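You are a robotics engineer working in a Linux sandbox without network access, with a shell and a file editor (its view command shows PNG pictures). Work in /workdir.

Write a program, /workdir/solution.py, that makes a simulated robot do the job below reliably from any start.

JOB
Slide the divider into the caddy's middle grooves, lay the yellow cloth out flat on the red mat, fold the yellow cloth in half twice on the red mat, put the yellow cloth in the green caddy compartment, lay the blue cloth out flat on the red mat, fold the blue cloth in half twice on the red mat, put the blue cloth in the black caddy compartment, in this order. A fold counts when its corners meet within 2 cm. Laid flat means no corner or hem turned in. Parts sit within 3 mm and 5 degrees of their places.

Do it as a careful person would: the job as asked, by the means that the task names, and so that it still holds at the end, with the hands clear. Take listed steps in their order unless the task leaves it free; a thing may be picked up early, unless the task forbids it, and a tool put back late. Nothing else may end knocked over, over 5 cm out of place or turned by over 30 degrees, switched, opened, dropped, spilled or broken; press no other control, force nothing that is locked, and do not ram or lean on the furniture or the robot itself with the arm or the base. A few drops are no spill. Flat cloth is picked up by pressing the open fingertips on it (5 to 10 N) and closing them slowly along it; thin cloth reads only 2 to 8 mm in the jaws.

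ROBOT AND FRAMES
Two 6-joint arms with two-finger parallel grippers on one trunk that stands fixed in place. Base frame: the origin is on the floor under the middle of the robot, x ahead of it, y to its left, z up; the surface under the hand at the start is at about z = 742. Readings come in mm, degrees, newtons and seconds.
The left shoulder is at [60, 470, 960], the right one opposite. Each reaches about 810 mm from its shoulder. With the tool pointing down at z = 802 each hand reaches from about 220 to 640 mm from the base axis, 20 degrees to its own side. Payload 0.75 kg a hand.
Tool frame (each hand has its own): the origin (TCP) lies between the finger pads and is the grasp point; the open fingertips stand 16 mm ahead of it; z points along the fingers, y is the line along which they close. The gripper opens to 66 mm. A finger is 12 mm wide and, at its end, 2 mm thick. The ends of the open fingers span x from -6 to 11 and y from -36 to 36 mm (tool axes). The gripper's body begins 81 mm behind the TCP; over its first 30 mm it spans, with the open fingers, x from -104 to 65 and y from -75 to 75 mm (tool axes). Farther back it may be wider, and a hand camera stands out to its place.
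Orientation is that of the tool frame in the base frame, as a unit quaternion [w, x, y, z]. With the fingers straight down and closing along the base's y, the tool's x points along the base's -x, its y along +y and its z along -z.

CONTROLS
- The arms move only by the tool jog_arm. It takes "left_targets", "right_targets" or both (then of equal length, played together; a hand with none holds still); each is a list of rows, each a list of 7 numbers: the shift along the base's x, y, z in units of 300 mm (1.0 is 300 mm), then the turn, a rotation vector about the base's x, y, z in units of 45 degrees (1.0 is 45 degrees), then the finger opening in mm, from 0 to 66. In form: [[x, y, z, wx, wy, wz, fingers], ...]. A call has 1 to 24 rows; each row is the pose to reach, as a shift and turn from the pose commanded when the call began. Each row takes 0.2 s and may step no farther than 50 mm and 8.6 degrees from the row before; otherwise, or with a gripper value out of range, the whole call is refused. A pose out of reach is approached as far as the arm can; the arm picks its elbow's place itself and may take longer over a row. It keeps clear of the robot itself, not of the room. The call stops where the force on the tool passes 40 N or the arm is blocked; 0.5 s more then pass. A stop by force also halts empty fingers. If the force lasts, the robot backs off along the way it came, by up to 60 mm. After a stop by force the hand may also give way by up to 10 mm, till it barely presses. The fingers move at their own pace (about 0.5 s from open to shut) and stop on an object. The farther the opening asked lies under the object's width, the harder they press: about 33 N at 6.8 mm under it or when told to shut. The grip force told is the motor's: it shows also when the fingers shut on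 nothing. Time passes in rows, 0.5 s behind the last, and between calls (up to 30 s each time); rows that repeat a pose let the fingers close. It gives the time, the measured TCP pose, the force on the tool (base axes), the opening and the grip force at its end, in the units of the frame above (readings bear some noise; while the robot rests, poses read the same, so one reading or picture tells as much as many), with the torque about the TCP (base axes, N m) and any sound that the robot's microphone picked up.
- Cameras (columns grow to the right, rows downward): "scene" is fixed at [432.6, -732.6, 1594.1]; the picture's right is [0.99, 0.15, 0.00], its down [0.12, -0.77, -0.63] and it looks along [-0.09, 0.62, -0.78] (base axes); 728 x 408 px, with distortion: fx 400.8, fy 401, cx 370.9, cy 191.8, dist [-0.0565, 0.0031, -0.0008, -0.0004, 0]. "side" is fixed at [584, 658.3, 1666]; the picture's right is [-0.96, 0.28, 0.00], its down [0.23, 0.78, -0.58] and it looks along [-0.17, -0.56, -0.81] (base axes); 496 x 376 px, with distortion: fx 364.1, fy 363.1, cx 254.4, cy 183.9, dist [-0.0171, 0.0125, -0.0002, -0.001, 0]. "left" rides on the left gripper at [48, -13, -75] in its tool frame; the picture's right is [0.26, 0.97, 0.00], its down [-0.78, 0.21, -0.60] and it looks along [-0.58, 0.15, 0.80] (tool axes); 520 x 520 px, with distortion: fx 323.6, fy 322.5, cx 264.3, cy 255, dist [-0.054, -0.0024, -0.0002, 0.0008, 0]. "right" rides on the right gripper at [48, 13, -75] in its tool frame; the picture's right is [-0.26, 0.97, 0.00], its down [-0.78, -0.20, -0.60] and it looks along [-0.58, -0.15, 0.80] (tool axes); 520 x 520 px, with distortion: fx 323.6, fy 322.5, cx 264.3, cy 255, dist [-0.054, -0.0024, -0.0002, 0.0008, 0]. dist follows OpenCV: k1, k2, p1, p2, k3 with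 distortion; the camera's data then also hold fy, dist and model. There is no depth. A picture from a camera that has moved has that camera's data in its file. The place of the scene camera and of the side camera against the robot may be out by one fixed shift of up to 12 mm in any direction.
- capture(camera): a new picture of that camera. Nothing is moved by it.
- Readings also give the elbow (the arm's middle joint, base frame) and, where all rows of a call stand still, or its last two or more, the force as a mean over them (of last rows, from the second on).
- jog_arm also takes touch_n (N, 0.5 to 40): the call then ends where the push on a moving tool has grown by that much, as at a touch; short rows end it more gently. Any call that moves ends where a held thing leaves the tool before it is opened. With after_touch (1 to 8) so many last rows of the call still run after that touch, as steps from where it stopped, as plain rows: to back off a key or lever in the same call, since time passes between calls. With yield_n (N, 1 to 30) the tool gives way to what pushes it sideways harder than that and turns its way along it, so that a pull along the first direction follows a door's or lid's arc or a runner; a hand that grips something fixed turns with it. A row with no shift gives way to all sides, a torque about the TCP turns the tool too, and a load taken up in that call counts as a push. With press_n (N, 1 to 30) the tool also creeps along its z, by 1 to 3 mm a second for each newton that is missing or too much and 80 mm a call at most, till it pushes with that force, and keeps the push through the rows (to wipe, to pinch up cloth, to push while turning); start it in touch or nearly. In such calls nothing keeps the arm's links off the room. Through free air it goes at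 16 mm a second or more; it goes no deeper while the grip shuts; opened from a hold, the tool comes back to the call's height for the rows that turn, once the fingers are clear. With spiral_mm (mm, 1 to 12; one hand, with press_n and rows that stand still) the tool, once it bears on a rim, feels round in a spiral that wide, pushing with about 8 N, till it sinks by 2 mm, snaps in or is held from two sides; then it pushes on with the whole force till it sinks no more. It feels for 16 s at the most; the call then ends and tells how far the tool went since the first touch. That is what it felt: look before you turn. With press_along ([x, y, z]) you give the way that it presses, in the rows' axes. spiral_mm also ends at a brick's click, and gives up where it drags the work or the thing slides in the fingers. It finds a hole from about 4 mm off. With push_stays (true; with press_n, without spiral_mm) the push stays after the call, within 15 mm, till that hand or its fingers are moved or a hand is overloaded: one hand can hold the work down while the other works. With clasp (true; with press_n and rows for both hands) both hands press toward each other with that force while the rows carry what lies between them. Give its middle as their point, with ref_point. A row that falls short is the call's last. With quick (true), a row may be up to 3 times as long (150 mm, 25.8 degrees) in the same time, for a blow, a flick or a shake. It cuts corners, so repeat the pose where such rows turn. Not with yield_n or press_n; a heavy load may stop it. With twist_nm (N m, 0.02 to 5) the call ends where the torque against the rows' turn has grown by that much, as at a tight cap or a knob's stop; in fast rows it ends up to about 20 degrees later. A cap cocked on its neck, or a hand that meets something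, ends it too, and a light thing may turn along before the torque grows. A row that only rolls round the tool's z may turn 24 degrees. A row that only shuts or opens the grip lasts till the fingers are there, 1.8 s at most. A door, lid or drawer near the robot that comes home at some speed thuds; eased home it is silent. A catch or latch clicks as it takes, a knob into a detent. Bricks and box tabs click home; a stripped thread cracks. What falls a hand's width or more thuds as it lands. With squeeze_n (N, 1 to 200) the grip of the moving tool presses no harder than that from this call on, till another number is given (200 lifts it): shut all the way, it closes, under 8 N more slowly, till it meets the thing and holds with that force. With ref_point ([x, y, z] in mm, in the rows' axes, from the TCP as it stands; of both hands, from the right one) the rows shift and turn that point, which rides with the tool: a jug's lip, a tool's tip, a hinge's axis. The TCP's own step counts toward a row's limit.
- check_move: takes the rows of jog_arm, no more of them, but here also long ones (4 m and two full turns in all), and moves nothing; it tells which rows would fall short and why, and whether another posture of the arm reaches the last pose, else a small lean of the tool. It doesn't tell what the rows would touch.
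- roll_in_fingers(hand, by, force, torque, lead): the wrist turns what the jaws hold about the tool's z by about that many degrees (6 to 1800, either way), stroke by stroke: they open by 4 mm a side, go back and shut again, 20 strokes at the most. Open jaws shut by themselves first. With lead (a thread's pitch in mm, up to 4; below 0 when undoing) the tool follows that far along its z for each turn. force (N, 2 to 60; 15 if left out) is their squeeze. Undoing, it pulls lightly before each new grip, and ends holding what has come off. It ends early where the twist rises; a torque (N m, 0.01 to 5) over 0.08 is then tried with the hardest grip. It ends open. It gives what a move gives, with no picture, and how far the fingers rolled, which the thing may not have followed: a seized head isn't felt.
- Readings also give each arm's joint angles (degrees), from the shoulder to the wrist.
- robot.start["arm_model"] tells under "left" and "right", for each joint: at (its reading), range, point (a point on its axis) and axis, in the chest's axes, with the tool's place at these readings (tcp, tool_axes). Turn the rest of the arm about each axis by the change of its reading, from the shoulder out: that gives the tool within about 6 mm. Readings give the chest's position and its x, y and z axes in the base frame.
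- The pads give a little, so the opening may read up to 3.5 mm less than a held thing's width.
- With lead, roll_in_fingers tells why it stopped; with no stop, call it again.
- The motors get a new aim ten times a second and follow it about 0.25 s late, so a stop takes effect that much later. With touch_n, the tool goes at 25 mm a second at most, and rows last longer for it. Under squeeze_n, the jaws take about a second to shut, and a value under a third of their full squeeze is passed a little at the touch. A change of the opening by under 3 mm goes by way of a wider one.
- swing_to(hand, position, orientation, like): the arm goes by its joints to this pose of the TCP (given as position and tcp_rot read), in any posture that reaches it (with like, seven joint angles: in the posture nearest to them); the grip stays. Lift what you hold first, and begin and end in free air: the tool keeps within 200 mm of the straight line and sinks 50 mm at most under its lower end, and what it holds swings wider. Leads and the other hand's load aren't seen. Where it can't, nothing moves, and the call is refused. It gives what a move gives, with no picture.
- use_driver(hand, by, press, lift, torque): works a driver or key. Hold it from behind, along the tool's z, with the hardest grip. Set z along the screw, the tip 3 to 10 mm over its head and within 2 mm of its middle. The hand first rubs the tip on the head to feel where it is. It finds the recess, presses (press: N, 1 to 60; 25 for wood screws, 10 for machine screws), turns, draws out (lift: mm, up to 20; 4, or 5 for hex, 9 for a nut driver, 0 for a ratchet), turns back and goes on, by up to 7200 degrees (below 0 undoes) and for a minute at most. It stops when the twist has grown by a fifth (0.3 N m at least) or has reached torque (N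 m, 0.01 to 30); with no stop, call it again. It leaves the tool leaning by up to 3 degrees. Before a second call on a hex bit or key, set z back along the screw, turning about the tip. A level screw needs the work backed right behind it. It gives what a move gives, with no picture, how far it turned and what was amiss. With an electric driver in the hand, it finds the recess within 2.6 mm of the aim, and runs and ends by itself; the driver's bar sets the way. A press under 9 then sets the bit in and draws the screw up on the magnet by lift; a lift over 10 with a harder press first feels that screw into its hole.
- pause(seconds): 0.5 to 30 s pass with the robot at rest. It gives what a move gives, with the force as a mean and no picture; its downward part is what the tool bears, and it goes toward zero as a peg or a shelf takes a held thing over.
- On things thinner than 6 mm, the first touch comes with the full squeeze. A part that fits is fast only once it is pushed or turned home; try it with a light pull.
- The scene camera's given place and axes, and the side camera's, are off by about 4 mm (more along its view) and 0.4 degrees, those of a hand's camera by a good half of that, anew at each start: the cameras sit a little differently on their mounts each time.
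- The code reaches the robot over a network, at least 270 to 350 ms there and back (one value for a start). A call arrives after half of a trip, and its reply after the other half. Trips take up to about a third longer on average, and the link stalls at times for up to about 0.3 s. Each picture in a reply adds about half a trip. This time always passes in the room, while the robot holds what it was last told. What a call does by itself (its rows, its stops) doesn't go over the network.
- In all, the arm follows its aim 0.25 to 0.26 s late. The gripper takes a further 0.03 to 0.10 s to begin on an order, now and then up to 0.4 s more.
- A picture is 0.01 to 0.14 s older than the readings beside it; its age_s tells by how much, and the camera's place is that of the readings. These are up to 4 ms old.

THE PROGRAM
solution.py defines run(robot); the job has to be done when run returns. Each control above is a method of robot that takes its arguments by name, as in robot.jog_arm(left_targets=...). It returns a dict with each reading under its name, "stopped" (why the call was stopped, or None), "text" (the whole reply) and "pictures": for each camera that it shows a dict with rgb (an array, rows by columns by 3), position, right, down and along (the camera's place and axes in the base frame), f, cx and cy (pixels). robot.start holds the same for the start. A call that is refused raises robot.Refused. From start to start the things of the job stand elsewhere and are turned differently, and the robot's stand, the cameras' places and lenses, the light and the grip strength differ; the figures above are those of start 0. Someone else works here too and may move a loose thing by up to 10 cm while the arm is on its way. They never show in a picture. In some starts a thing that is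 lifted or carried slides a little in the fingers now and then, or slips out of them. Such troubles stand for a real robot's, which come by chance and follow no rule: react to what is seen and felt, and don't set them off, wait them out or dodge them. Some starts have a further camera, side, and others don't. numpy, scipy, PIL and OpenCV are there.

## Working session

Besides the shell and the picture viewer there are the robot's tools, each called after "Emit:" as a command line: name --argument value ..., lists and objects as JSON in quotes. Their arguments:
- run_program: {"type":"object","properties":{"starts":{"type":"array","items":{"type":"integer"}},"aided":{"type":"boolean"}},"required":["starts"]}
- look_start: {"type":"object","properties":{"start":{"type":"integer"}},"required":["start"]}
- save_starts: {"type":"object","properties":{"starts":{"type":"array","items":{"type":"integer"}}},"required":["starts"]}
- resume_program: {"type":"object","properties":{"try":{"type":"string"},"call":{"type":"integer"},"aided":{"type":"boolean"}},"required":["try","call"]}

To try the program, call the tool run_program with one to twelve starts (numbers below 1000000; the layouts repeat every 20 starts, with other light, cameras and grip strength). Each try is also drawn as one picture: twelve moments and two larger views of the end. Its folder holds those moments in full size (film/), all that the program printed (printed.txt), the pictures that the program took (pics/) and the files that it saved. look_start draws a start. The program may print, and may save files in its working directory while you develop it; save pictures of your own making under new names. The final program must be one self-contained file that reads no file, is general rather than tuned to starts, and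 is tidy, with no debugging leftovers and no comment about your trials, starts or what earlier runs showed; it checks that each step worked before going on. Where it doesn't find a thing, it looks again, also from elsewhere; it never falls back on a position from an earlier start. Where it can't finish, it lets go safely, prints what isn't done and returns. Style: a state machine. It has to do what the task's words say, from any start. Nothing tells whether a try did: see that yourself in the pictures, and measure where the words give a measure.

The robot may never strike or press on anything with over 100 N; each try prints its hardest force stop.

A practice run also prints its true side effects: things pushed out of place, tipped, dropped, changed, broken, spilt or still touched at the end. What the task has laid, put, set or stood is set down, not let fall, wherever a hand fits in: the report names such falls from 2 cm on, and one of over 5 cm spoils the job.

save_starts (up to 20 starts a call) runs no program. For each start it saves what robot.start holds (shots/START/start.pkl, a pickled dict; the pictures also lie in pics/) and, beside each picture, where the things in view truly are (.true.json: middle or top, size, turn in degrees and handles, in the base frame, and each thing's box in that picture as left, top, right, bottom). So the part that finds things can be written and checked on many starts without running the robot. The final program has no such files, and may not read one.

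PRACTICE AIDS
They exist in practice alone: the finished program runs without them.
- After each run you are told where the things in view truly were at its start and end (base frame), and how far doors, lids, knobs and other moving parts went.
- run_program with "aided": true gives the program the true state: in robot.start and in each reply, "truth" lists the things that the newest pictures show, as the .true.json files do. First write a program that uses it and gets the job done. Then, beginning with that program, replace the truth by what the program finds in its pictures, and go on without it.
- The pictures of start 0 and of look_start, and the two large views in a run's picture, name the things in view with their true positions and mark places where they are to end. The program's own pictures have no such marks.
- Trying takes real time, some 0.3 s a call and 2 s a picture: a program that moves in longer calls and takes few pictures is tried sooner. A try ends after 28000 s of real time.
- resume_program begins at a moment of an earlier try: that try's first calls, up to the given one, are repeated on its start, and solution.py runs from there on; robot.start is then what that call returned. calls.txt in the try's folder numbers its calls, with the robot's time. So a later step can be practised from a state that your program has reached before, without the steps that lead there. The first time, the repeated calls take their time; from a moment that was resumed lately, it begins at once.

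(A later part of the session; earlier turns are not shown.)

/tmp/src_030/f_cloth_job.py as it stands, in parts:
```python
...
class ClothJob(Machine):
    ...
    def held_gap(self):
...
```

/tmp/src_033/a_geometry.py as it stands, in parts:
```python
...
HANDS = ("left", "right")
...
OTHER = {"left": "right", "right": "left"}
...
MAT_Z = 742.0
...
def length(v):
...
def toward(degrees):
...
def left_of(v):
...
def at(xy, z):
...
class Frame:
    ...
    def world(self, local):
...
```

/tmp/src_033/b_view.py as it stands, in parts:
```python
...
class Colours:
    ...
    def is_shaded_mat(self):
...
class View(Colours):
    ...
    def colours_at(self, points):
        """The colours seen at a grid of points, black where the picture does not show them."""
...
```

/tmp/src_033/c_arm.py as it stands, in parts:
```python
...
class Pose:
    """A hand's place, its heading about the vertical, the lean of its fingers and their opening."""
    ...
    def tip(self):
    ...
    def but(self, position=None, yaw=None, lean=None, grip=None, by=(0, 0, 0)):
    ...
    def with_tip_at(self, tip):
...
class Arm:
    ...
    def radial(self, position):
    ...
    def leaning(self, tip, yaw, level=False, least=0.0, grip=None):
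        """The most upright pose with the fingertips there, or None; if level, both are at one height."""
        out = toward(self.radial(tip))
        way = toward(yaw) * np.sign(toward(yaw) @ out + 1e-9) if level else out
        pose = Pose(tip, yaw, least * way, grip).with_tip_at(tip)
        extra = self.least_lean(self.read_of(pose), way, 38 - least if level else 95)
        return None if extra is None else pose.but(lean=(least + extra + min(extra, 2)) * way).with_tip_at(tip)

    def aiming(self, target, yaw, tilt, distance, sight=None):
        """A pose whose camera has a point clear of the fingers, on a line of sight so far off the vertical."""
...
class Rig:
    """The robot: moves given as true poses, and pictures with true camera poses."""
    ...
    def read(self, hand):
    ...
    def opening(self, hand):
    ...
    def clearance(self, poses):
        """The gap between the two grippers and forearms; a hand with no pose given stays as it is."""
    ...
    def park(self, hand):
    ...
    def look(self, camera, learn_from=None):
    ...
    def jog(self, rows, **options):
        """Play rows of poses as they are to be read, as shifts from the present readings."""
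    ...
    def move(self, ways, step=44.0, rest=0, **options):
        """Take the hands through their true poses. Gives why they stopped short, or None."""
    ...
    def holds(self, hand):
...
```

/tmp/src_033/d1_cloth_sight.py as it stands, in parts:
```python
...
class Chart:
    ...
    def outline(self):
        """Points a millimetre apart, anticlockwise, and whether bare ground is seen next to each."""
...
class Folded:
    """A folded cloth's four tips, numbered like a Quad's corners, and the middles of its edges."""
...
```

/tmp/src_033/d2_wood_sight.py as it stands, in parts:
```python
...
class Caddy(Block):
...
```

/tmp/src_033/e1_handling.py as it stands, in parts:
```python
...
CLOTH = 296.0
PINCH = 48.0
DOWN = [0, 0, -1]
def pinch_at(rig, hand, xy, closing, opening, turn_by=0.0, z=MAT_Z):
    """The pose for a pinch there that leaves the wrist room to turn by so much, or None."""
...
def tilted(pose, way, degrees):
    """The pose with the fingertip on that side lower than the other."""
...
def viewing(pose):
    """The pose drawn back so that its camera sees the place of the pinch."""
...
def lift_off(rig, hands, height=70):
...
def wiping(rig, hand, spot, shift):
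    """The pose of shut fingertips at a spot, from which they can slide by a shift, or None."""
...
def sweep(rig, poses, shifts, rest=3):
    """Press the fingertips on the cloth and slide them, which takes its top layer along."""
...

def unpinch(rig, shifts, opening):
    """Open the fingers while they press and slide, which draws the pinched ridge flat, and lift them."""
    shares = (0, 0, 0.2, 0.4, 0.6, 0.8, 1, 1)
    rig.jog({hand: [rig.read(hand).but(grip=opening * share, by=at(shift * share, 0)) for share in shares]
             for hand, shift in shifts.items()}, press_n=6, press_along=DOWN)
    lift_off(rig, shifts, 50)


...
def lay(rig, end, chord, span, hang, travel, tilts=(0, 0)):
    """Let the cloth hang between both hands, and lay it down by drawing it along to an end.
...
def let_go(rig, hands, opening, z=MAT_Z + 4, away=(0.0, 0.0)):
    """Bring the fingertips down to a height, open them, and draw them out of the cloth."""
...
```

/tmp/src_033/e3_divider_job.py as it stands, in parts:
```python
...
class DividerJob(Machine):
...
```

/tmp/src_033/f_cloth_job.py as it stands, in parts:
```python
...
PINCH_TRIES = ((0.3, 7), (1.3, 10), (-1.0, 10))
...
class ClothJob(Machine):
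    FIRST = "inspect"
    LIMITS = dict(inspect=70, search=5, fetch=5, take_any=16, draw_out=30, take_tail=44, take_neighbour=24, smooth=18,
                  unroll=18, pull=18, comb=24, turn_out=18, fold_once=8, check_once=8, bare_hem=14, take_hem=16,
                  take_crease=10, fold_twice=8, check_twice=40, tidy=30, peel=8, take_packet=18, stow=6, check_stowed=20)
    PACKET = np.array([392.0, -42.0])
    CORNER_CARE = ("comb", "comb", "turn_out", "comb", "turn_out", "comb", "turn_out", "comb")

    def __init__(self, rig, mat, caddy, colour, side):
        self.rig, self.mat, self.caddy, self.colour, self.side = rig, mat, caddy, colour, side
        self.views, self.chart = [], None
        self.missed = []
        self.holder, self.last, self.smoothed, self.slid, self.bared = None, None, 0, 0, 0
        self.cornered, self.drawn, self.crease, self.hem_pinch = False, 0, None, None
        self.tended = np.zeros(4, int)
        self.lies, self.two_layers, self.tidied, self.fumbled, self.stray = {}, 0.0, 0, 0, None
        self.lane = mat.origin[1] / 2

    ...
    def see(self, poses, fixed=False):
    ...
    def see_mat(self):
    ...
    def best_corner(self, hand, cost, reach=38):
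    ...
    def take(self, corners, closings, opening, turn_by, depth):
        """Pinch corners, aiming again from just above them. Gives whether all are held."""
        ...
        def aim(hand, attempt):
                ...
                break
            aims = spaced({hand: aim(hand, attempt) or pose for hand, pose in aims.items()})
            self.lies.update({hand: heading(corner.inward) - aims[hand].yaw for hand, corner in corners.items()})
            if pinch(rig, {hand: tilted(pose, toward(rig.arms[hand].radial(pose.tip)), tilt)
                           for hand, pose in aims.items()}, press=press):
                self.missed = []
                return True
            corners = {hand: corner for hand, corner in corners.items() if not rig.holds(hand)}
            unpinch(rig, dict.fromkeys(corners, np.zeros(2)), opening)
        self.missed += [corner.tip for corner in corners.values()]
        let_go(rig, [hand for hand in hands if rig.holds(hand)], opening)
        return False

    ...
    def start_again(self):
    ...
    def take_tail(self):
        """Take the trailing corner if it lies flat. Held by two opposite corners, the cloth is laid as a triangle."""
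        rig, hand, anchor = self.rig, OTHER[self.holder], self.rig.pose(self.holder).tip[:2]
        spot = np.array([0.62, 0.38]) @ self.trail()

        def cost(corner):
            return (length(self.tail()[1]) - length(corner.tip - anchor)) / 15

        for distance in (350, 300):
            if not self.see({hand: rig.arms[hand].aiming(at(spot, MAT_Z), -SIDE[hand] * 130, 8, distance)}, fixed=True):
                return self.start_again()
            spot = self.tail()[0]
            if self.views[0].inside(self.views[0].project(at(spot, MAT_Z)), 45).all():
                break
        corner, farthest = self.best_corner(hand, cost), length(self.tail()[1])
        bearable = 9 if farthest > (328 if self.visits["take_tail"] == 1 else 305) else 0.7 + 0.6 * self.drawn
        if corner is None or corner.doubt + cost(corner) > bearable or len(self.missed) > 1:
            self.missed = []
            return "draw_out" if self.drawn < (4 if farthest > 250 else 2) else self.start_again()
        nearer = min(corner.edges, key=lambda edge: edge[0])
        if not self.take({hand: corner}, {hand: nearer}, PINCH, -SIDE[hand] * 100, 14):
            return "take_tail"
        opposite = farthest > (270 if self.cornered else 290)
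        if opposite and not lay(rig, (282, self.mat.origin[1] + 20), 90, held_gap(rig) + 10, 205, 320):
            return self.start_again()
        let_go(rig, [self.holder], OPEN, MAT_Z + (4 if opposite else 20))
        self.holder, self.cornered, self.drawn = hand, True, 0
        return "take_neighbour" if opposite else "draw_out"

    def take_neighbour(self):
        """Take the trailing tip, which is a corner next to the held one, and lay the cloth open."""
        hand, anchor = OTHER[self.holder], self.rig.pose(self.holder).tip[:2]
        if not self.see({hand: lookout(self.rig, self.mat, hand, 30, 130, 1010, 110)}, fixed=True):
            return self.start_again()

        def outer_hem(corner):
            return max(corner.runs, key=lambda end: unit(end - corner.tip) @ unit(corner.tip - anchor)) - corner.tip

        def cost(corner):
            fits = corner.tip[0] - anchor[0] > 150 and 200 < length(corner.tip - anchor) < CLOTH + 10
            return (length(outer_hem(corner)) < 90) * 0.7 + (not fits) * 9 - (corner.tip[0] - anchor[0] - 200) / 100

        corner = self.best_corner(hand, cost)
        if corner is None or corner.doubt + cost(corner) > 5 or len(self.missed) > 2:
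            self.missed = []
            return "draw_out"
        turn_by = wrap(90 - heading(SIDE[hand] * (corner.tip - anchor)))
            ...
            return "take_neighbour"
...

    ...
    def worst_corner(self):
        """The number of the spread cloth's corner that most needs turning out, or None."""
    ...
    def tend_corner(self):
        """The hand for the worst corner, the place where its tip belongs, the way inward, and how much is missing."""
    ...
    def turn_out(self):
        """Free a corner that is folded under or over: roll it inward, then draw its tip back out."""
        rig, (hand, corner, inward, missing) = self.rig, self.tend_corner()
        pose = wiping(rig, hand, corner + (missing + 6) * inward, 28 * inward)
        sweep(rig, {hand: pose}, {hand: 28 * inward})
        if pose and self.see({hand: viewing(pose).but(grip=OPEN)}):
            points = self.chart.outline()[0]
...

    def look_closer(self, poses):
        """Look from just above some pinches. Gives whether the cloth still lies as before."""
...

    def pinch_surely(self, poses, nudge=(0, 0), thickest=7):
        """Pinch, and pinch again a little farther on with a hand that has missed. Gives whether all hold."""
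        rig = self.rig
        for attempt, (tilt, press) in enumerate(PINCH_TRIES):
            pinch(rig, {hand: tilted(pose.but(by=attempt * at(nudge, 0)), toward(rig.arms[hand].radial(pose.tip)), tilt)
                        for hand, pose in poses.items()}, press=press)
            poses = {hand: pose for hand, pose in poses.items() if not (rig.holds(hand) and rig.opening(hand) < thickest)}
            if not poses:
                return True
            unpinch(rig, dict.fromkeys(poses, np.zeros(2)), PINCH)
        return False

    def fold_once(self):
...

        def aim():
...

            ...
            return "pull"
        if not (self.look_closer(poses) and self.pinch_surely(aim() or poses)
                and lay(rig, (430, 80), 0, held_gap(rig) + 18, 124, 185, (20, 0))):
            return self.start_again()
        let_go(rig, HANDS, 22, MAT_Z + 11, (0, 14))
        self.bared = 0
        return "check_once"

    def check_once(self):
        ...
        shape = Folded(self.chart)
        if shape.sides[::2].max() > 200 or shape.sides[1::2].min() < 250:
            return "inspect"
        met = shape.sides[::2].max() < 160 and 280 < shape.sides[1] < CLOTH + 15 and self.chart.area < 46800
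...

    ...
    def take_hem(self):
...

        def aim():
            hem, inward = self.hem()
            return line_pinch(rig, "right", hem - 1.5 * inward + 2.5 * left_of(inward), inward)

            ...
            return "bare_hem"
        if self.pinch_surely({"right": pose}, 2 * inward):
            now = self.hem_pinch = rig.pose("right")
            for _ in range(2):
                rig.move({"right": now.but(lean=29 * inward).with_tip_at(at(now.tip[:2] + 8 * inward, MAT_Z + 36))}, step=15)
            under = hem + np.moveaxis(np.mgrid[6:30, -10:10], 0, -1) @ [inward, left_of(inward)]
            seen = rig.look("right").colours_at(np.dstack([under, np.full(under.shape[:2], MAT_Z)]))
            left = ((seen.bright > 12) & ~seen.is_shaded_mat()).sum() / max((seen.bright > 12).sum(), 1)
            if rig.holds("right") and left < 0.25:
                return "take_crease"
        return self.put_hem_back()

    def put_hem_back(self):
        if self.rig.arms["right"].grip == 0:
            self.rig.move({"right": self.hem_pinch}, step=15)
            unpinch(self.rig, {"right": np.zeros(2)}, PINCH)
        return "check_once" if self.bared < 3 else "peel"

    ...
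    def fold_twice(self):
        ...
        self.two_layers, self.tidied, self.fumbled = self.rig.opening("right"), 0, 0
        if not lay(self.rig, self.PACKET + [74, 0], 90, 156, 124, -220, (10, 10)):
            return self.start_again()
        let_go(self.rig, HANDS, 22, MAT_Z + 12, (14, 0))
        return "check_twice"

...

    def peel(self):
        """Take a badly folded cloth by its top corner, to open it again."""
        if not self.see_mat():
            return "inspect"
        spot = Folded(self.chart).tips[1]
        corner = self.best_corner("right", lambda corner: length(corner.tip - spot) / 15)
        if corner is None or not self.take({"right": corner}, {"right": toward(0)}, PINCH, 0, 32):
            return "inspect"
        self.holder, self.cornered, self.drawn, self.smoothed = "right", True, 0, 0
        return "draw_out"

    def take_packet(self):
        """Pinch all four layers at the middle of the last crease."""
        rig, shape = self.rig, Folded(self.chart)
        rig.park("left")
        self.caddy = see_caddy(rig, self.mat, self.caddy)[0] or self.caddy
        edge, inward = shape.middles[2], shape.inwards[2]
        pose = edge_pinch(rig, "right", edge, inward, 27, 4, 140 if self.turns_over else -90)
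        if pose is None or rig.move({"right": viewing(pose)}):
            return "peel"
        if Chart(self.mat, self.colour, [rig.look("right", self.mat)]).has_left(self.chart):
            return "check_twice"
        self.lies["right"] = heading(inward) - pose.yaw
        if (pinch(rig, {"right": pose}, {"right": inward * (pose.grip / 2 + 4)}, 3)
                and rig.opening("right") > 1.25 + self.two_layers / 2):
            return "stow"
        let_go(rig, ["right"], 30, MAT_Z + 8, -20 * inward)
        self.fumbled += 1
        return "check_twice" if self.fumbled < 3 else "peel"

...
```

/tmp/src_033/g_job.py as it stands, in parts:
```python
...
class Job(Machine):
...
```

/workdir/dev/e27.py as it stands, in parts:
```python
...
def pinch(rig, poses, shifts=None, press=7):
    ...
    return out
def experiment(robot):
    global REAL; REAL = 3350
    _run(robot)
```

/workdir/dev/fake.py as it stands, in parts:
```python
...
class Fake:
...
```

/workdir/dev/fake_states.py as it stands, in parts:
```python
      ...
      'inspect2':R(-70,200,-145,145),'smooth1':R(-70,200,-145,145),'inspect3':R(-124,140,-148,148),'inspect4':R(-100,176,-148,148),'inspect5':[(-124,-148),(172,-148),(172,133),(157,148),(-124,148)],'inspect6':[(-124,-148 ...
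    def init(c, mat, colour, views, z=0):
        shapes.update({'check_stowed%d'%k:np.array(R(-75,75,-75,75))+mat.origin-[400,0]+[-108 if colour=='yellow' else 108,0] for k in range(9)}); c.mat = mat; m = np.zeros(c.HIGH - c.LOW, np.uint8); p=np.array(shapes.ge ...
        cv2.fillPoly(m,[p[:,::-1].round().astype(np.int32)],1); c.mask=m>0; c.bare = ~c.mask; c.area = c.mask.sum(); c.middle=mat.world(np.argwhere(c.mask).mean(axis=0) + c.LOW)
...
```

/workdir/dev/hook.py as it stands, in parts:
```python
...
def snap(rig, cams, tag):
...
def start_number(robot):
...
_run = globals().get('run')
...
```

```bash
cd /workdir; python - <<'E'
import re
def sub(path, old, new):
    s=open(path).read(); assert s.count(old)==1,(path,old,s.count(old)); open(path,'w').write(s.replace(old,new))
F='src/f_cloth_job.py'
sub(F,"""take_hem=16,
                  take_crease=10, fold_twice=8, check_twice=40, tidy=30, peel=8, take_packet=18, stow=6, check_stowed=20)""",
"""take_hem=24,
                  take_crease=10, fold_twice=8, check_twice=40, tidy=30, gather=16, peel=20, take_beneath=20,
                  take_packet=18, stow=6, check_stowed=20)""")
sub(F,"self.cornered, self.drawn, self.crease, self.hem_pinch = False, 0, None, None","self.cornered, self.drawn, self.crease, self.hem_pinch, self.beneath = False, 0, None, None, None")
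sub(F,"""            return "draw_out" if self.drawn < (4 if farthest > 250 else 2) else self.start_again()
""","""            if farthest < 235:
                return "draw_out" if self.drawn < (3 if farthest > 190 else 2) else "gather"
            return "draw_out" if self.drawn < 4 else self.start_again()
""")
sub(F,"""    def take_neighbour(self):
""",'''    def gather(self):
        """Lay a cloth that stays bunched within reach of both hands, to take it anew."""
        rig, hand = self.rig, self.holder
        rig.park(OTHER[hand])
        rig.move({hand: [Pose([x, self.lane - 15, MAT_Z + height], rig.pose(hand).yaw, grip=0)
                         for x, height in ((520, 270), (345, 45))]}, step=32)
        self.start_again()
        return "peel" if self.visits["gather"] % 3 else "inspect"

    def take_neighbour(self):
''')
sub(F,"""        pose = wiping(rig, hand, corner + (missing + 6) * inward, 28 * inward)
        sweep(rig, {hand: pose}, {hand: 28 * inward})
""","""        outstretched = inward[0] < 0
        roll = (22 + 2 * self.tended.max() + 16 * outstretched) * inward
        pose = wiping(rig, hand, corner + (missing + 6 + 2 * outstretched) * inward, roll)
        sweep(rig, {hand: pose}, {hand: roll})
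""")
sub(F,'''    def pinch_surely(self, poses, nudge=(0, 0), thickest=7):
        """Pinch, and pinch again a little farther on with a hand that has missed. Gives whether all hold."""
        rig = self.rig
        for attempt, (tilt, press) in enumerate(PINCH_TRIES):
            pinch(rig, {hand: tilted(pose.but(by=attempt * at(nudge, 0)), toward(rig.arms[hand].radial(pose.tip)), tilt)
                        for hand, pose in poses.items()}, press=press)
            poses = {hand: pose for hand, pose in poses.items() if not (rig.holds(hand) and rig.opening(hand) < thickest)}
''','''    def pinch_surely(self, poses, tries=PINCH_TRIES):
        """Pinch, and pinch again with a hand that has missed. Gives whether all hold."""
        rig = self.rig
        for tilt, press in tries:
            pinch(rig, {hand: tilted(pose, toward(rig.arms[hand].radial(pose.tip)), tilt)
                        for hand, pose in poses.items()}, press=press)
            poses = {hand: pose for hand, pose in poses.items() if not (rig.holds(hand) and rig.opening(hand) < 7)}
''')
sub(F,'''        if not (self.look_closer(poses) and self.pinch_surely(aim() or poses)
                and lay(rig, (430, 80), 0, held_gap(rig) + 18, 124, 185, (20, 0))):
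            return self.start_again()
        let_go(rig, HANDS, 22, MAT_Z + 11, (0, 14))
        self.bared = 0
''','''        if not (self.look_closer(poses) and self.pinch_surely(aim() or poses)):
            return self.start_again()
        lay(rig, (426, 81), 0, held_gap(rig) + 18, 124, 185, (20, 0))
        let_go(rig, HANDS, 22, MAT_Z + 11, (0, 14))
        self.bared = self.fumbled = 0
''')
sub(F,"""        if shape.sides[::2].max() > 200 or shape.sides[1::2].min() < 250:
""","""        if shape.sides[::2].max() > 200 or shape.sides[1::2].min() < 220:
""")
sub(F,"""hem - 1.5 * inward + 2.5 * left_of(inward), inward)""","""hem + (0.5 + 3 * self.fumbled) * inward + 2.5 * left_of(inward), inward)""")
sub(F,'''        if self.pinch_surely({"right": pose}, 2 * inward):
            now = self.hem_pinch = rig.pose("right")
            for _ in range(2):
                rig.move({"right": now.but(lean=29 * inward).with_tip_at(at(now.tip[:2] + 8 * inward, MAT_Z + 36))}, step=15)
            under = hem + np.moveaxis(np.mgrid[6:30, -10:10], 0, -1) @ [inward, left_of(inward)]
            seen = rig.look("right").colours_at(np.dstack([under, np.full(under.shape[:2], MAT_Z)]))
            left = ((seen.bright > 12) & ~seen.is_shaded_mat()).sum() / max((seen.bright > 12).sum(), 1)
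            if rig.holds("right") and left < 0.25:
                return "take_crease"
        return self.put_hem_back()
''','''        if not self.pinch_surely({"right": pose}, [PINCH_TRIES[self.fumbled]]):
            self.fumbled += 1
            return "take_hem" if self.fumbled < len(PINCH_TRIES) else "peel"
        now = self.hem_pinch = rig.pose("right")
        for _ in range(2):
            rig.move({"right": now.but(lean=29 * inward).with_tip_at(at(now.tip[:2] + 8 * inward, MAT_Z + 36))}, step=15)
        under = hem + np.moveaxis(np.mgrid[6:30, -10:10], 0, -1) @ [inward, left_of(inward)]
        seen = rig.look("right").colours_at(np.dstack([under, np.full(under.shape[:2], MAT_Z)]))
        left = ((seen.bright > 12) & ~seen.is_shaded_mat()).sum() / max((seen.bright > 12).sum(), 1)
        return "take_crease" if rig.holds("right") and left < 0.25 else self.put_hem_back()
''')
sub(F,'''        if self.rig.arms["right"].grip == 0:
            self.rig.move({"right": self.hem_pinch}, step=15)
            unpinch(self.rig, {"right": np.zeros(2)}, PINCH)
''','''        for _ in range(2):
            self.rig.move({"right": self.hem_pinch}, step=15)
        unpinch(self.rig, {"right": np.zeros(2)}, PINCH)
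''')
sub(F,'''        if not lay(self.rig, self.PACKET + [74, 0], 90, 156, 124, -220, (10, 10)):
            return self.start_again()
''','''        lay(self.rig, self.PACKET + [74, 0], 90, 154, 124, -220, (10, 10))
''')
s=open(F).read(); a=s.index('    def peel(self):'); b=s.index('    def take_packet(self):')
s=s[:a]+'''    def peel(self):
        """Take the top layer of a badly folded cloth by its corner, and turn it back like a page."""
        rig = self.rig
        if not self.see_mat():
            return "inspect"
        spot, far = Folded(self.chart).tips[1], self.chart.outline()[0][:, 0].max()
        corner = self.best_corner("right", lambda corner: length(corner.tip - spot) / 15)
        if corner is None or not self.take({"right": corner}, {"right": toward(0)}, PINCH, -85, 40):
            return "inspect"
        now = rig.pose("right")
        radius = np.clip(far - now.tip[0], 60, 95)
        rig.move({"right": [now.but(by=radius * np.array(share)) for share in ((0.3, 0, 0.8), (1, 0, 1), (1.9, 0, 0.6))]},
                 step=22)
        self.holder, self.cornered, self.drawn, self.smoothed, self.beneath = "right", True, 0, 0, corner.tip
        return "take_beneath" if rig.holds("right") else self.start_again()

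    def take_beneath(self):
        """Take the corner that peeling has bared, and lay the cloth open between the two."""
        rig = self.rig
        if not self.see({"left": rig.arms["left"].aiming(at(self.beneath + [20, 40], MAT_Z), -130, 14, 300)}, fixed=True):
            return "draw_out"
        corner = self.best_corner("left", lambda corner: length(corner.tip - self.beneath) / 15)
        if (corner is None or length(corner.tip - rig.pose("right").tip[:2]) < 180
                or not self.take({"left": corner}, {"left": toward(0)}, PINCH, -85, 22)):
            return "draw_out"
        lay(rig, (598, self.lane), 90, CLOTH - 66, 255, -345)
        return self.start_again()

'''+s[b:]
open(F,'w').write(s)
sub(F,"edge, inward, 27, 4, 140","edge, inward, 27 + 8 * self.fumbled, 4, 140")
sub(F,'''        return "check_twice" if self.fumbled < 3 else "peel"''','''        return "check_twice" if self.fumbled < 4 else "peel"''')
C='src/c_arm.py'
sub(C,'''                return None
        return "out of reach"
''','''                return None
        return "out of reach" if any(length(self.read(hand).tip - rows[-1][hand].tip) > 30 for hand in ways) else None
''')
E
cat dev/e27.py | head -5; grep -n "def start_number" -A6 dev/hook.py; grep -n "def snap" -A8 dev/hook.py; sed -n '/^def see_caddy/,/^class/p' src/e3_divider_job.py; sed -n '/^class Chart/,/^class Corner/p' src/d1_cloth_sight.py | head -90
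```

```text
_gap = ClothJob.corner_gap
def corner_gap(self, tip, floor):
    t = Folded(self.chart).tips
    self.rig.robot.tag = ' corner %d %.0f ' % (tip, floor + 5) + ' '.join('%.1f' % v for v in t.ravel())
    out = _gap(self, tip, floor); self.rig.robot.tag = ''; self.note = (-self.stray[1]).round().tolist()
57:def start_number(robot):
58-    return int(os.getcwd().split('start')[-1].split('_')[0])
59-def checkpoint(rig, name, **extra):
60-    pickle.dump(dict(arms={h: a.__dict__ for h, a in rig.arms.items()}, fixed=rig.fixed, casts=rig.casts, n=rig.robot.n, **extra), open('cp_%s.pkl' % name, 'wb'))
61-def wrap_states(cls):
62-    for name in [n for n in cls.LIMITS if hasattr(cls, n)]:
63-        def make(name, f):
53:def snap(rig, cams, tag):
54-    rig.robot.tag = ' ' + tag
55-    for c in cams: rig.look(c)
56-    rig.robot.tag = ''
57-def start_number(robot):
58-    return int(os.getcwd().split('start')[-1].split('_')[0])
59-def checkpoint(rig, name, **extra):
60-    pickle.dump(dict(arms={h: a.__dict__ for h, a in rig.arms.items()}, fixed=rig.fixed, casts=rig.casts, n=rig.robot.n, **extra), open('cp_%s.pkl' % name, 'wb'))
61-def wrap_states(cls):
def see_caddy(rig, mat, near=None, attempt=0):
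    """Look over the caddy's side of the table. Gives the caddy, or None, and the pictures."""
    middle = (near.origin if near else mat.world([0, -400])) + 50 * min(attempt, 1) * toward(120 * attempt)
    views = []
    for offset, z, yaw, lean in (((-65, 95), 1080, 0, -18), ((0, -15), 1060, 90, -15)):
        rig.untangle("right")
        rig.move({"right": Pose(at(middle + offset, z), yaw, lean * toward(yaw))})
        views.append(rig.look("right", mat))
    return Caddy.find(views, near), views


class DividerJob(Machine):
class Chart:
    """Where a cloth lies, from several views, on a grid of millimetres in the mat's frame."""

    LOW = np.array([-270, -222])
    HIGH = np.array([330, 520])

    def __init__(self, mat, colour, views, z=MAT_Z + 1.5):
        self.mat = mat
        local = np.stack(np.meshgrid(*map(np.arange, self.LOW, self.HIGH), indexing="ij"), axis=-1)
        points = np.concatenate([mat.world(local), np.full((*local.shape[:2], 1), z)], axis=-1)
        on_mat = (np.abs(local) < MAT_HALF - 2).all(axis=-1)
        cloth_votes, bare_votes = np.zeros((2, *on_mat.shape))
        for view in views:
            seen = view.colours_at(points)
            cloth = self.cloth_in(seen, colour)
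            other = seen.is_blue() if colour == "yellow" else seen.is_yellow()
            bare = ~cloth & (seen.is_mat() | other | (seen.is_table() & ~on_mat))
            weight = view.sharpness_at(points)
            cloth_votes += weight * cloth
            bare_votes += weight * bare
        self.bare = bare_votes * 1.5 > cloth_votes
        self.mask = ndimage.binary_fill_holes(largest_part(morph(cloth_votes > bare_votes * 1.5, cv2.MORPH_OPEN, 2)))
        self.area = int(self.mask.sum())
        self.middle = mat.world(np.argwhere(self.mask).mean(axis=0) + self.LOW) if self.area else None

    @staticmethod
    def cloth_in(seen, colour):
        if colour == "yellow":
            core = morph(seen.is_yellow(), cv2.MORPH_OPEN, 2)
            return morph(core, cv2.MORPH_DILATE, 4) & (seen.blue < -0.55) & (seen.bright > 25)
        core = morph(morph(seen.is_blue(), cv2.MORPH_OPEN, 2), cv2.MORPH_CLOSE, 11) & ~seen.is_mat()
        rim = morph(core, cv2.MORPH_DILATE, 4) & morph(seen.is_mat(), cv2.MORPH_DILATE, 6)
        return core | (rim & (seen.red < 0.28) & (seen.bright > 50))

    def cells(self, xy):
        return np.moveaxis(self.mat.local(xy) - self.LOW, -1, 0)

    def covers(self, xy):
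        return ndimage.map_coordinates(self.mask, self.cells(np.atleast_2d(xy)), order=0)

    def is_bare(self, xy):
        return ndimage.map_coordinates(self.bare, self.cells(np.atleast_2d(xy)), order=0)

    def has_left(self, earlier):
        """Whether the cloth has gone from where an earlier chart showed it."""
        return (morph(earlier.mask, cv2.MORPH_ERODE, 15) & self.bare).sum() > 1200

    def outline(self):
        """Points a millimetre apart, anticlockwise, and whether bare ground is seen next to each."""
        contour = max(cv2.findContours(self.mask.astype(np.uint8), cv2.RETR_EXTERNAL, cv2.CHAIN_APPROX_NONE)[0], key=len)
        points = self.mat.world(contour[:, 0, ::-1] + self.LOW)
        if cv2.contourArea(points.astype(np.float32), oriented=True) < 0:
            points = points[::-1]
        points = ndimage.gaussian_filter1d(points, 1.5, axis=0, mode="wrap")
        points = np.vstack([points, points[:1]])
        run = np.r_[0, np.cumsum(np.linalg.norm(np.diff(points, axis=0), axis=1))]
        points = np.column_stack([np.interp(np.arange(run[-1]), run, points[:, k]) for k in (0, 1)])
        along = np.roll(points, -3, axis=0) - np.roll(points, 3, axis=0)
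        outward = along[:, ::-1] * [1, -1] / np.linalg.norm(along, axis=1, keepdims=True)
        return points + 0.5 * outward, self.is_bare(points + 6 * outward)

    def corners(self, reach=38):
        """The outline's corners, judged by so many millimetres of it on either side."""
        points, free = self.outline()
        arm = round(0.57 * reach)
        ahead, behind = np.roll(points, -arm, axis=0) - points, points - np.roll(points, arm, axis=0)
        bend = wrap(np.degrees(np.arctan2(ahead[:, 1], ahead[:, 0]) - np.arctan2(behind[:, 1], behind[:, 0])))
        peaks = np.nonzero((bend > 35) & (bend == ndimage.maximum_filter1d(bend, 2 * arm + 1, mode="wrap")))[0]
        return [Corner(np.roll(points, -k, axis=0), np.roll(free, -k), reach) for k in peaks]


def fit_line(points):
    middle = points.mean(axis=0)
    way = np.linalg.svd(points - middle, full_matrices=False)[2][0]
    way = way * np.sign(way @ (points[-1] - points[0]))
    return middle, way, float(np.std((points - middle) @ left_of(way)))


def meeting(point, way, other_point, other_way):
    return point + way * ((other_point - point) @ left_of(other_way)) / (way @ left_of(other_way) + 1e-9)


class Corner:
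```

```bash
cd /workdir; python - <<'E'
def sub(path, old, new):
    s=open(path).read(); assert s.count(old)==1,(path,old,s.count(old)); open(path,'w').write(s.replace(old,new))
F='src/f_cloth_job.py'
sub(F,'''        rig, (hand, corner, inward, missing) = self.rig, self.tend_corner()
        outstretched = inward[0] < 0
        roll = (22 + 2 * self.tended.max() + 16 * outstretched) * inward
''','''        rig, tries = self.rig, self.tended[self.worst_corner()]
        hand, corner, inward, missing = self.tend_corner()
        outstretched = inward[0] < 0
        roll = (24 + 2 * tries + 16 * outstretched) * inward
''')
s=open('dev/e27.py').read(); s=s[:s.index('def experiment')]
s+='''
_ct = ClothJob.check_twice
def check_twice(self):
    out = _ct(self); self.packed = True
    return 'inspect' if K in (2, 6, 10) else 'peel'
ClothJob.check_twice = check_twice
_tb = ClothJob.take_beneath
def take_beneath(self):
    snap(self.rig, ['scene'], 'flipped')
    return 'draw_out' if K in (1, 5, 9) else _tb(self)
ClothJob.take_beneath = take_beneath
_sm = ClothJob.smooth
def smooth(self):
    if getattr(self, 'packed', 0) and self.rig.reading['clock'] > 430: return 'done'
    return _sm(self)
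ClothJob.smooth = smooth
_un = ClothJob.unroll
ClothJob.unroll = lambda self: 'done' if getattr(self, 'packed', 0) else _un(self)
def _no_divider(j):
    j.caddy = Caddy([*j.mat.world([5, -405]), 0, 0, 0]); j.green_side = -1; return True
DividerJob.work = _no_divider
def experiment(robot):
    global CLOCK, K, REAL; CLOCK = 500; REAL = 1500; K = (start_number(robot) - 270) % 12
    Job.STEPS = {k: Job.STEPS[k] for k in ('set_divider', 'stow_yellow' if K in (3, 7) else 'stow_blue')}
    _run(robot)
'''
open('dev/e28.py','w').write(s)
s=open('dev/fake_states.py').read()
s=s.replace("'check_twice|packet|peel'","'check_twice|packet|peel|beneath'")
s=s.replace("    def init(c,","    if os.environ.get('WAD'): shapes.update({'inspect9':R(-82,66,-116,32),'take_any2':R(-82,66,-116,32),**{'take_tail%d'%k:R(120,230,-140,-30) for k in (2,3,4)}})\n    def init(c,")
open('dev/fake_states.py','w').write(s)
E
sh dev/build.sh dev/e28.py; cd dev; (G="==|Error|MOVE|peel|beneath" python fake_states.py 270 | tail -42 | cut -c1-250) & (WAD=1 G="==|Error|MOVE|gather" python fake_states.py 272 | tail -22 | cut -c1-200 > /tmp/b.txt); wait; cat /tmp/b.txt
```

```text
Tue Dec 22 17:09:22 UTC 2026Traceback (most recent call last):
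Traceback (most recent call last):
  File "/workdir/dev/fake_states.py", line 24, in <module>
    g['run'](fake.Fake(i)); print(); os.system('cut -c1-250 trace.txt | grep -E "%s"' % os.environ.get('G','==|Error'))
             ~~~~~~~~~^^^
  File "/workdir/dev/fake.py", line 9, in __init__
    s.start = pickle.load(open(f'/workdir/shots/{i}/start.pkl', 'rb'))
                          ~~~~^^^^^^^^^^^^^^^^^^^^^^^^^^^^^^^^^^^^^^^
FileNotFoundError: [Errno 2] No such file or directory: '/workdir/shots/270/start.pkl'
  File "/workdir/dev/fake_states.py", line 24, in <module>
    g['run'](fake.Fake(i)); print(); os.system('cut -c1-250 trace.txt | grep -E "%s"' % os.environ.get('G','==|Error'))
             ~~~~~~~~~^^^
  File "/workdir/dev/fake.py", line 9, in __init__
    s.start = pickle.load(open(f'/workdir/shots/{i}/start.pkl', 'rb'))
                          ~~~~^^^^^^^^^^^^^^^^^^^^^^^^^^^^^^^^^^^^^^^
FileNotFoundError: [Errno 2] No such file or directory: '/workdir/shots/272/start.pkl'
```

```bash
cd /workdir/dev; (G="==|Error|MOVE|peel|beneath" python fake_states.py 6 | tail -42 | cut -c1-250) & (WAD=1 G="==|Error|MOVE|gather" python fake_states.py 8 | tail -32 | cut -c1-200 > /tmp/b.txt); wait; cat /tmp/b.txt
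```

```text
== b:take_tail2 -> draw_out t=331 real=6  (0.3, 1.3, 296)
== b:draw_out3 -> take_tail t=349 real=6  
== b:take_tail3 -> take_neighbour t=377 real=7  (0.3, -0.1, 391)
== b:take_neighbour2 -> inspect t=381 real=7  
== b:inspect8 -> fold_once t=385 real=7 88k [297 297 297 297] m1 r1@0 
== b:fold_once2 -> check_once t=408 real=7  
== b:check_once2 -> bare_hem t=412 real=7 44.3k [148 295 147 295] b[1 1 1 1] 
== b:bare_hem2 -> take_hem t=422 real=7  
== b:take_hem2 -> take_crease t=435 real=8  
== b:take_crease2 -> fold_twice t=452 real=8  
== b:fold_twice2 -> check_twice t=461 real=8  
== b:check_twice2 -> take_packet t=471 real=8 22.2k [148 147 147 147] b[1 1 1 1] [0.0, 0.0]
#277 b:peel2 see t=474.3 n14   | l tip[ 415.5  196.3 1025. ] aim[ 415.5  196.3 1025. ] yaw-127 lean[0. 0.] F[ 0. -1.  0.] o66.0 g30 | r tip[ 415.8 -213.4 1024.8] aim[ 415.8 -213.4 1024.8] yaw127 lean[ 0. -0.] F[0. 0. 0.] o66.0 g30
#280 b:peel2 take t=476.3 n6   | r tip[ 381.5 -101.1  857.5] aim[ 381.5 -101.1  857.5] yaw90 lean[ 0. -0.] F[0. 0. 0.] o48.0 g30
#282 b:peel2 take.pinch.pinch.touch_down t=478.0 n4   | r tip[397.6 -74.6 780.4] aim[397.6 -74.6 780.4] yaw90 lean[-0. -0.] F[0. 0. 0.] o48.0 g30
#283 b:peel2 take.pinch.pinch.touch_down t=479.4 n3   | r tip[389.6 -75.4 761.4] aim[389.6 -75.4 761.4] yaw90 lean[-0. -0.] F[0. 0. 0.] o48.0 g30
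#284 b:peel2 take.pinch.pinch.touch_down t=480.9 n3   | r tip[381.6 -76.2 742.4] aim[381.6 -76.2 742.4] yaw90 lean[-0. -0.] F[0. 0. 0.] o48.0 g30
#285 b:peel2 take.pinch.pinch t=484.5 n14   | r tip[381.6 -76.2 742.4] aim[381.6 -76.2 742.4] yaw90 lean[-0. -0.] F[0. 0. 0.] o1.3 g30
PINCH b:peel2 True [('right', 1.3, 30.0, [0.5, -0.0, -0.6])]
#286 b:peel2  t=487.6 n11   | r tip[543.2 -75.7 792.3] aim[543.2 -75.7 792.3] yaw90 lean[9. 8.] F[0. 0. 0.] o1.3 g30
== b:peel2 -> take_beneath t=488 real=8  
#288 b:take_beneath2 take_beneath.see t=489.8 n7   | l tip[353.1 -57.2 942.9] aim[353.1 -57.2 942.9] yaw-130 lean[  5. -11.] F[ 0. -1.  0.] o66.0 g30
#292 b:take_beneath2 take_beneath.take t=492.1 n7   | l tip[367.  -32.7 845.7] aim[367.  -32.7 845.7] yaw-90 lean[  0. -17.] F[ 0. -1.  0.] o48.0 g30
   MOVE b:take_beneath2 take_beneath.take.pinch.pinch.touch_down the other arm is in the way
PINCH b:take_beneath2 False [('left', 48.0, 30.0, [-0.1, 57.5, 102.7])]
#294 b:take_beneath2 take_beneath.take.unpinch t=494.5 n8   | l tip[367.  -32.7 845.7] aim[367.  -32.7 845.7] yaw-90 lean[  0. -17.] F[ 0. -1.  0.] o48.0 g30
#295 b:take_beneath2 take_beneath.take.unpinch.lift_off t=495.8 n2   | l tip[366.9 -32.7 895.7] aim[366.9 -32.7 895.7] yaw-90 lean[  0. -17.] F[ 0. -1.  0.] o48.0 g30
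#296 b:take_beneath2 take_beneath.take t=497.0 n2   | l tip[372.  -27.7 845.7] aim[372.  -27.7 845.7] yaw-90 lean[  0. -17.] F[ 0. -1.  0.] o48.0 g30
   MOVE b:take_beneath2 take_beneath.take.pinch.pinch.touch_down the other arm is in the way
PINCH b:take_beneath2 False [('left', 48.0, 30.0, [-0.1, 57.5, 102.7])]
#298 b:take_beneath2 take_beneath.take.unpinch t=499.5 n8   | l tip[372.  -27.7 845.7] aim[372.  -27.7 845.7] yaw-90 lean[  0. -17.] F[ 0. -1.  0.] o48.0 g30
#299 b:take_beneath2 take_beneath.take.unpinch.lift_off t=500.7 n2   | l tip[371.9 -27.7 895.7] aim[371.9 -27.7 895.7] yaw-90 lean[  0. -17.] F[ 0. -1.  0.] o48.0 g30
#300 b:take_beneath2 take_beneath.take t=503.2 n8   | l tip[338.5 -31.7 851.9] aim[338.5 -31.7 851.9] yaw-45 lean[ 7. -7.] F[ 0. -1.  0.] o48.0 g30
   MOVE b:take_beneath2 take_beneath.take.pinch.pinch.touch_down the other arm is in the way
PINCH b:take_beneath2 False [('left', 48.0, 30.0, [-31.6, 31.5, 108.9])]
#302 b:take_beneath2 take_beneath.take.unpinch t=505.6 n8   | l tip[338.4 -31.7 851.9] aim[338.4 -31.7 851.9] yaw-45 lean[ 7. -7.] F[ 0. -1.  0.] o48.0 g30
#303 b:take_beneath2 take_beneath.take.unpinch.lift_off t=506.9 n2   | l tip[338.4 -31.8 901.9] aim[338.4 -31.8 901.9] yaw-45 lean[ 7. -7.] F[ 0. -1.  0.] o48.0 g30
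== b:take_beneath2 -> draw_out t=507 real=9  
== CLOCK
== b:draw_out4 -> give_up t=507 real=9  
Not done: laying out, folding and stowing the blue cloth

== b:fold_twice1 -> check_twice t=261 real=4  
== b:check_twice1 -> tidy t=270 real=4 22.2k [148 147 147 147] b[1 1 1 1] [11.0, 11.0]
== b:inspect8 -> fold_once t=274 real=4 88k [297 297 297 297] m1 r1@0 
== b:fold_once2 -> check_once t=297 real=4  
== b:check_once2 -> bare_hem t=301 real=4 44.3k [148 295 147 295] b[1 1 1 1] 
== b:bare_hem2 -> take_hem t=311 real=4  
== b:take_hem2 -> take_crease t=324 real=5  
== b:take_crease2 -> fold_twice t=341 real=5  
== b:fold_twice2 -> check_twice t=350 real=5  
== b:check_twice2 -> take_packet t=359 real=5 22.2k [148 147 147 147] b[1 1 1 1] [0.0, 0.0]
== b:inspect9 -> take_any t=363 real=5 22k [149 149 149 149] m1 r1 
== b:take_any2 -> draw_out t=374 real=5  
== b:draw_out2 -> take_tail t=394 real=5  
== b:take_tail2 -> draw_out t=397 real=5  None
== b:draw_out3 -> take_tail t=416 real=6  
== b:take_tail3 -> gather t=420 real=6  None
#241 b:gather1 park t=423.4 n14   | l tip[ 346.5  403.1 1035.2] aim[ 346.5  403.1 1035.2] yaw-45 lean[0. 0.] F[-1. -1. -1.] o66.0 g30
#242 b:gather1  t=427.4 n16   | r tip[346.2 -20.  771.1] aim[346.2 -20.  771.1] yaw125 lean[ 0. -0.] F[-0. -0. -0.] o1.3 g30
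#243 b:gather1 start_again.let_go t=429.5 n6   | r tip[346.3 -20.  835.2] aim[346.3 -20.  835.2] yaw125 lean[ 0. -0.] F[-0. -0. -0.] o66.0 g30
== b:gather1 -> peel t=429 real=6  
== b:peel1 -> take_beneath t=446 real=6  
   MOVE b:take_beneath1 take_beneath.take the other arm is in the way
== b:take_beneath1 -> draw_out t=448 real=6  
== b:draw_out4 -> take_tail t=469 real=6  
== b:take_tail4 -> draw_out t=472 real=6  None
== b:draw_out5 -> take_tail t=491 real=6  
== b:take_tail5 -> inspect t=499 real=7  
== b:inspect10 -> search t=504 real=7  
== CLOCK
== b:search1 -> give_up t=504 real=7  
Not done: laying out, folding and stowing the blue cloth
```

```bash
cd /workdir/dev; python - <<'E'
from lib import *
import fake
rig=Rig(fake.Fake(6))
for end in ((543,-76,50),(543,-130,60),(560,-140,60),(570,-150,70)):
  for ryaw in (90,60,30):
    r=rig.arms['right'].leaning(at(end[:2],MAT_Z+end[2]),ryaw,grip=0)
    out=[]
    for xy,cl in (((363,-95),0),((356,-78),45)):
        l=pinch_at(rig,'left',np.array(xy,float),toward(cl),48,-85)
        out.append((l.yaw,[round(rig.clearance({'left':p,'right':r})) for p in (viewing(l),l.but(by=[38,3,90]),l.but(by=[16,1,38]),l)]))
    print(end,ryaw,r.lean.round(),out)
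E
```

```text
(543, -76, 50) 90 [9. 8.] [(-90.00000000000001, [44, -6, -11, 16]), (-44.99999999999999, [39, -5, 3, 25])]
(543, -76, 50) 60 [9. 8.] [(-90.00000000000001, [43, -14, -11, 19]), (-44.99999999999999, [39, -5, 22, 44])]
(543, -76, 50) 30 [9. 8.] [(-90.00000000000001, [45, -4, 9, 38]), (-44.99999999999999, [40, -5, 17, 36])]
(543, -130, 60) 90 [3. 2.] [(-90.00000000000001, [77, 22, 30, 54]), (-44.99999999999999, [75, -2, 10, 39])]
(543, -130, 60) 60 [3. 2.] [(-90.00000000000001, [75, 6, 19, 47]), (-44.99999999999999, [75, 2, 17, 46])]
(543, -130, 60) 30 [3. 2.] [(-90.00000000000001, [74, 9, 28, 57]), (-44.99999999999999, [76, 22, 34, 57])]
(560, -140, 60) 90 [5. 3.] [(-90.00000000000001, [93, 39, 48, 69]), (-44.99999999999999, [87, 14, 25, 52])]
(560, -140, 60) 60 [5. 3.] [(-90.00000000000001, [93, 23, 36, 62]), (-44.99999999999999, [88, 14, 29, 57])]
(560, -140, 60) 30 [5. 3.] [(-90.00000000000001, [92, 26, 44, 71]), (-44.99999999999999, [88, 32, 50, 72])]
(570, -150, 70) 90 [6. 4.] [(-90.00000000000001, [102, 46, 63, 85]), (-44.99999999999999, [100, 21, 38, 65])]
(570, -150, 70) 60 [6. 4.] [(-90.00000000000001, [101, 34, 52, 78]), (-44.99999999999999, [99, 20, 40, 69])]
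(570, -150, 70) 30 [6. 4.] [(-90.00000000000001, [103, 36, 58, 86]), (-44.99999999999999, [101, 36, 59, 87])]
```

```bash
cd /workdir; python - <<'E'
def sub(path, old, new):
    s=open(path).read(); assert s.count(old)==1,(path,old,s.count(old)); open(path,'w').write(s.replace(old,new))
F='src/f_cloth_job.py'
sub(F,'''        radius = np.clip(far - now.tip[0], 60, 95)
        rig.move({"right": [now.but(by=radius * np.array(share)) for share in ((0.3, 0, 0.8), (1, 0, 1), (1.9, 0, 0.6))]},
                 step=22)
''','''        way = self.PACKET + [160, -95] - now.tip[:2]
        rig.move({"right": [now.but(by=at(share * way, height)) for share, height in ((0.15, 80), (0.55, 95), (1, 58))]},
                 step=22)
''')
sub(F,"spot, far = Folded(self.chart).tips[1], self.chart.outline()[0][:, 0].max()","spot = Folded(self.chart).tips[1]")
H='src/e1_handling.py'
sub(H,'''    rig.jog({hand: [rig.read(hand).but(grip=opening * share, by=at(shift * share, 0)) for share in shares]
             for hand, shift in shifts.items()}, press_n=6, press_along=DOWN)
    lift_off(rig, shifts, 50)
''','''    shut = [hand for hand in hands if rig.arms[hand].grip == 0]
    if shut:
        rig.jog({hand: [rig.read(hand).but(grip=opening * share) for share in shares] for hand in shut},
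                press_n=6, press_along=DOWN)
    lift_off(rig, hands, 50)
''')
sub(H,'''def unpinch(rig, shifts, opening):
    """Open the fingers while they press and slide, which''','''def unpinch(rig, hands, opening):
    """Open the fingers while they press, which''')
sub(F,"unpinch(rig, dict.fromkeys(corners, np.zeros(2)), opening)","unpinch(rig, corners, opening)")
sub(F,"unpinch(rig, dict.fromkeys(poses, np.zeros(2)), PINCH)","unpinch(rig, poses, PINCH)")
sub(F,'unpinch(self.rig, {"right": np.zeros(2)}, PINCH)','unpinch(self.rig, ["right"], PINCH)')
E
grep -n "unpinch(" src/*.py; sh dev/build.sh dev/e28.py; cd dev; G="Error|MOVE|peel1|beneath1" python fake_states.py 6 | tail -22 | cut -c1-250
```

```text
src/e1_handling.py:144:def unpinch(rig, hands, opening):
src/f_cloth_job.py:123:            unpinch(rig, corners, opening)
src/f_cloth_job.py:417:            unpinch(rig, poses, PINCH)
src/f_cloth_job.py:493:        unpinch(self.rig, ["right"], PINCH)
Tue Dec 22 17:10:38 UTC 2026
#161 b:peel1 see t=273.5 n14   | l tip[ 415.5  196.3 1025. ] aim[ 415.5  196.3 1025. ] yaw-127 lean[0. 0.] F[ 0. -1.  0.] o66.0 g30 | r tip[ 415.9 -213.4 1024.8] aim[ 415.9 -213.4 1024.8] yaw127 lean[ 0. -0.] F[0. 0. 0.] o66.0 g30
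#164 b:peel1 take t=275.5 n6   | r tip[ 381.5 -101.1  857.6] aim[ 381.5 -101.1  857.6] yaw90 lean[ 0. -0.] F[0. 0. 0.] o48.0 g30
#166 b:peel1 take.pinch.pinch.touch_down t=277.2 n4   | r tip[397.6 -74.5 780.5] aim[397.6 -74.5 780.5] yaw90 lean[-0. -0.] F[0. 0. 0.] o48.0 g30
#167 b:peel1 take.pinch.pinch.touch_down t=278.6 n3   | r tip[389.6 -75.4 761.4] aim[389.6 -75.4 761.4] yaw90 lean[-0. -0.] F[0. 0. 0.] o48.0 g30
#168 b:peel1 take.pinch.pinch.touch_down t=280.1 n3   | r tip[381.6 -76.2 742.4] aim[381.6 -76.2 742.4] yaw90 lean[-0. -0.] F[0. 0. 0.] o48.0 g30
#169 b:peel1 take.pinch.pinch t=283.7 n14   | r tip[381.6 -76.2 742.4] aim[381.6 -76.2 742.4] yaw90 lean[-0. -0.] F[0. 0. 0.] o1.3 g30
PINCH b:peel1 True [('right', 1.3, 30.0, [0.6, -0.0, -0.6])]
#170 b:peel1  t=287.2 n13   | r tip[ 552.9 -136.8  800. ] aim[ 552.9 -136.8  800. ] yaw90 lean[3. 2.] F[0. 0. 0.] o1.3 g30
== b:peel1 -> take_beneath t=287 real=6  
#172 b:take_beneath1 take_beneath.see t=289.4 n7   | l tip[353.1 -57.2 942.9] aim[353.1 -57.2 942.9] yaw-130 lean[  5. -11.] F[ 0. -1.  0.] o66.0 g30
#176 b:take_beneath1 take_beneath.take t=291.7 n7   | l tip[367.  -32.7 845.7] aim[367.  -32.7 845.7] yaw-90 lean[  0. -17.] F[ 0. -1.  0.] o48.0 g30
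#178 b:take_beneath1 take_beneath.take.pinch.pinch.touch_down t=293.5 n5   | l tip[382.5 -94.8 781. ] aim[382.5 -94.8 781. ] yaw-90 lean[  1. -19.] F[ 0. -1.  0.] o48.0 g30
#179 b:take_beneath1 take_beneath.take.pinch.pinch.touch_down t=295.0 n3   | l tip[374.8 -92.5 762. ] aim[374.8 -92.5 762. ] yaw-90 lean[ -0. -17.] F[ 0. -1.  0.] o48.0 g30
#180 b:take_beneath1 take_beneath.take.pinch.pinch.touch_down t=296.4 n3   | l tip[367.  -90.3 743. ] aim[367.  -90.3 743. ] yaw-90 lean[ -0. -17.] F[ 0. -1.  0.] o48.0 g30
#181 b:take_beneath1 take_beneath.take.pinch.pinch t=300.1 n14   | l tip[367.  -90.3 743. ] aim[367.  -90.3 743. ] yaw-90 lean[ -0. -17.] F[ 0. -1.  0.] o1.3 g30
PINCH b:take_beneath1 True [('left', 1.3, 30.0, [-0.0, -0.1, -0.0])]
#182 b:take_beneath1 take_beneath.lay t=304.1 n16   | l tip[ 252.9  107.6 1032. ] aim[ 252.9  107.6 1032. ] yaw-166 lean[0. 0.] F[ 0. -1.  0.] o1.3 g30 | r tip[ 253.1 -116.1 1031.6] aim[ 253.1 -116.1 1031.6] yaw14 lean[ 0. -0.] F[0. 0. 0.] o1.3 g30
#183 b:take_beneath1 take_beneath.lay t=307.8 n14   | l tip[598.1 108.6 757.5] aim[598.1 108.6 757.5] yaw-166 lean[14. -9.] F[ 0. -1.  0.] o1.3 g30 | r tip[ 599.2 -116.9  756.5] aim[ 599.2 -116.9  756.5] yaw14 lean[14. 10.] F[0. 0. 0.] o1.3 g30
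#184 b:take_beneath1 take_beneath.start_again.let_go t=309.8 n6   | l tip[587.1 115.8 830.5] aim[587.1 115.8 830.5] yaw-166 lean[14. -9.] F[ 0. -1.  0.] o66.0 g30 | r tip[ 589.  -124.3  829.2] aim[ 589.  -124.3  829.2] yaw14 lean[14. 10.] F[0. 0. 0.]
== b:take_beneath1 -> inspect t=310 real=6  
Not done: laying out, folding and stowing the blue cloth
```

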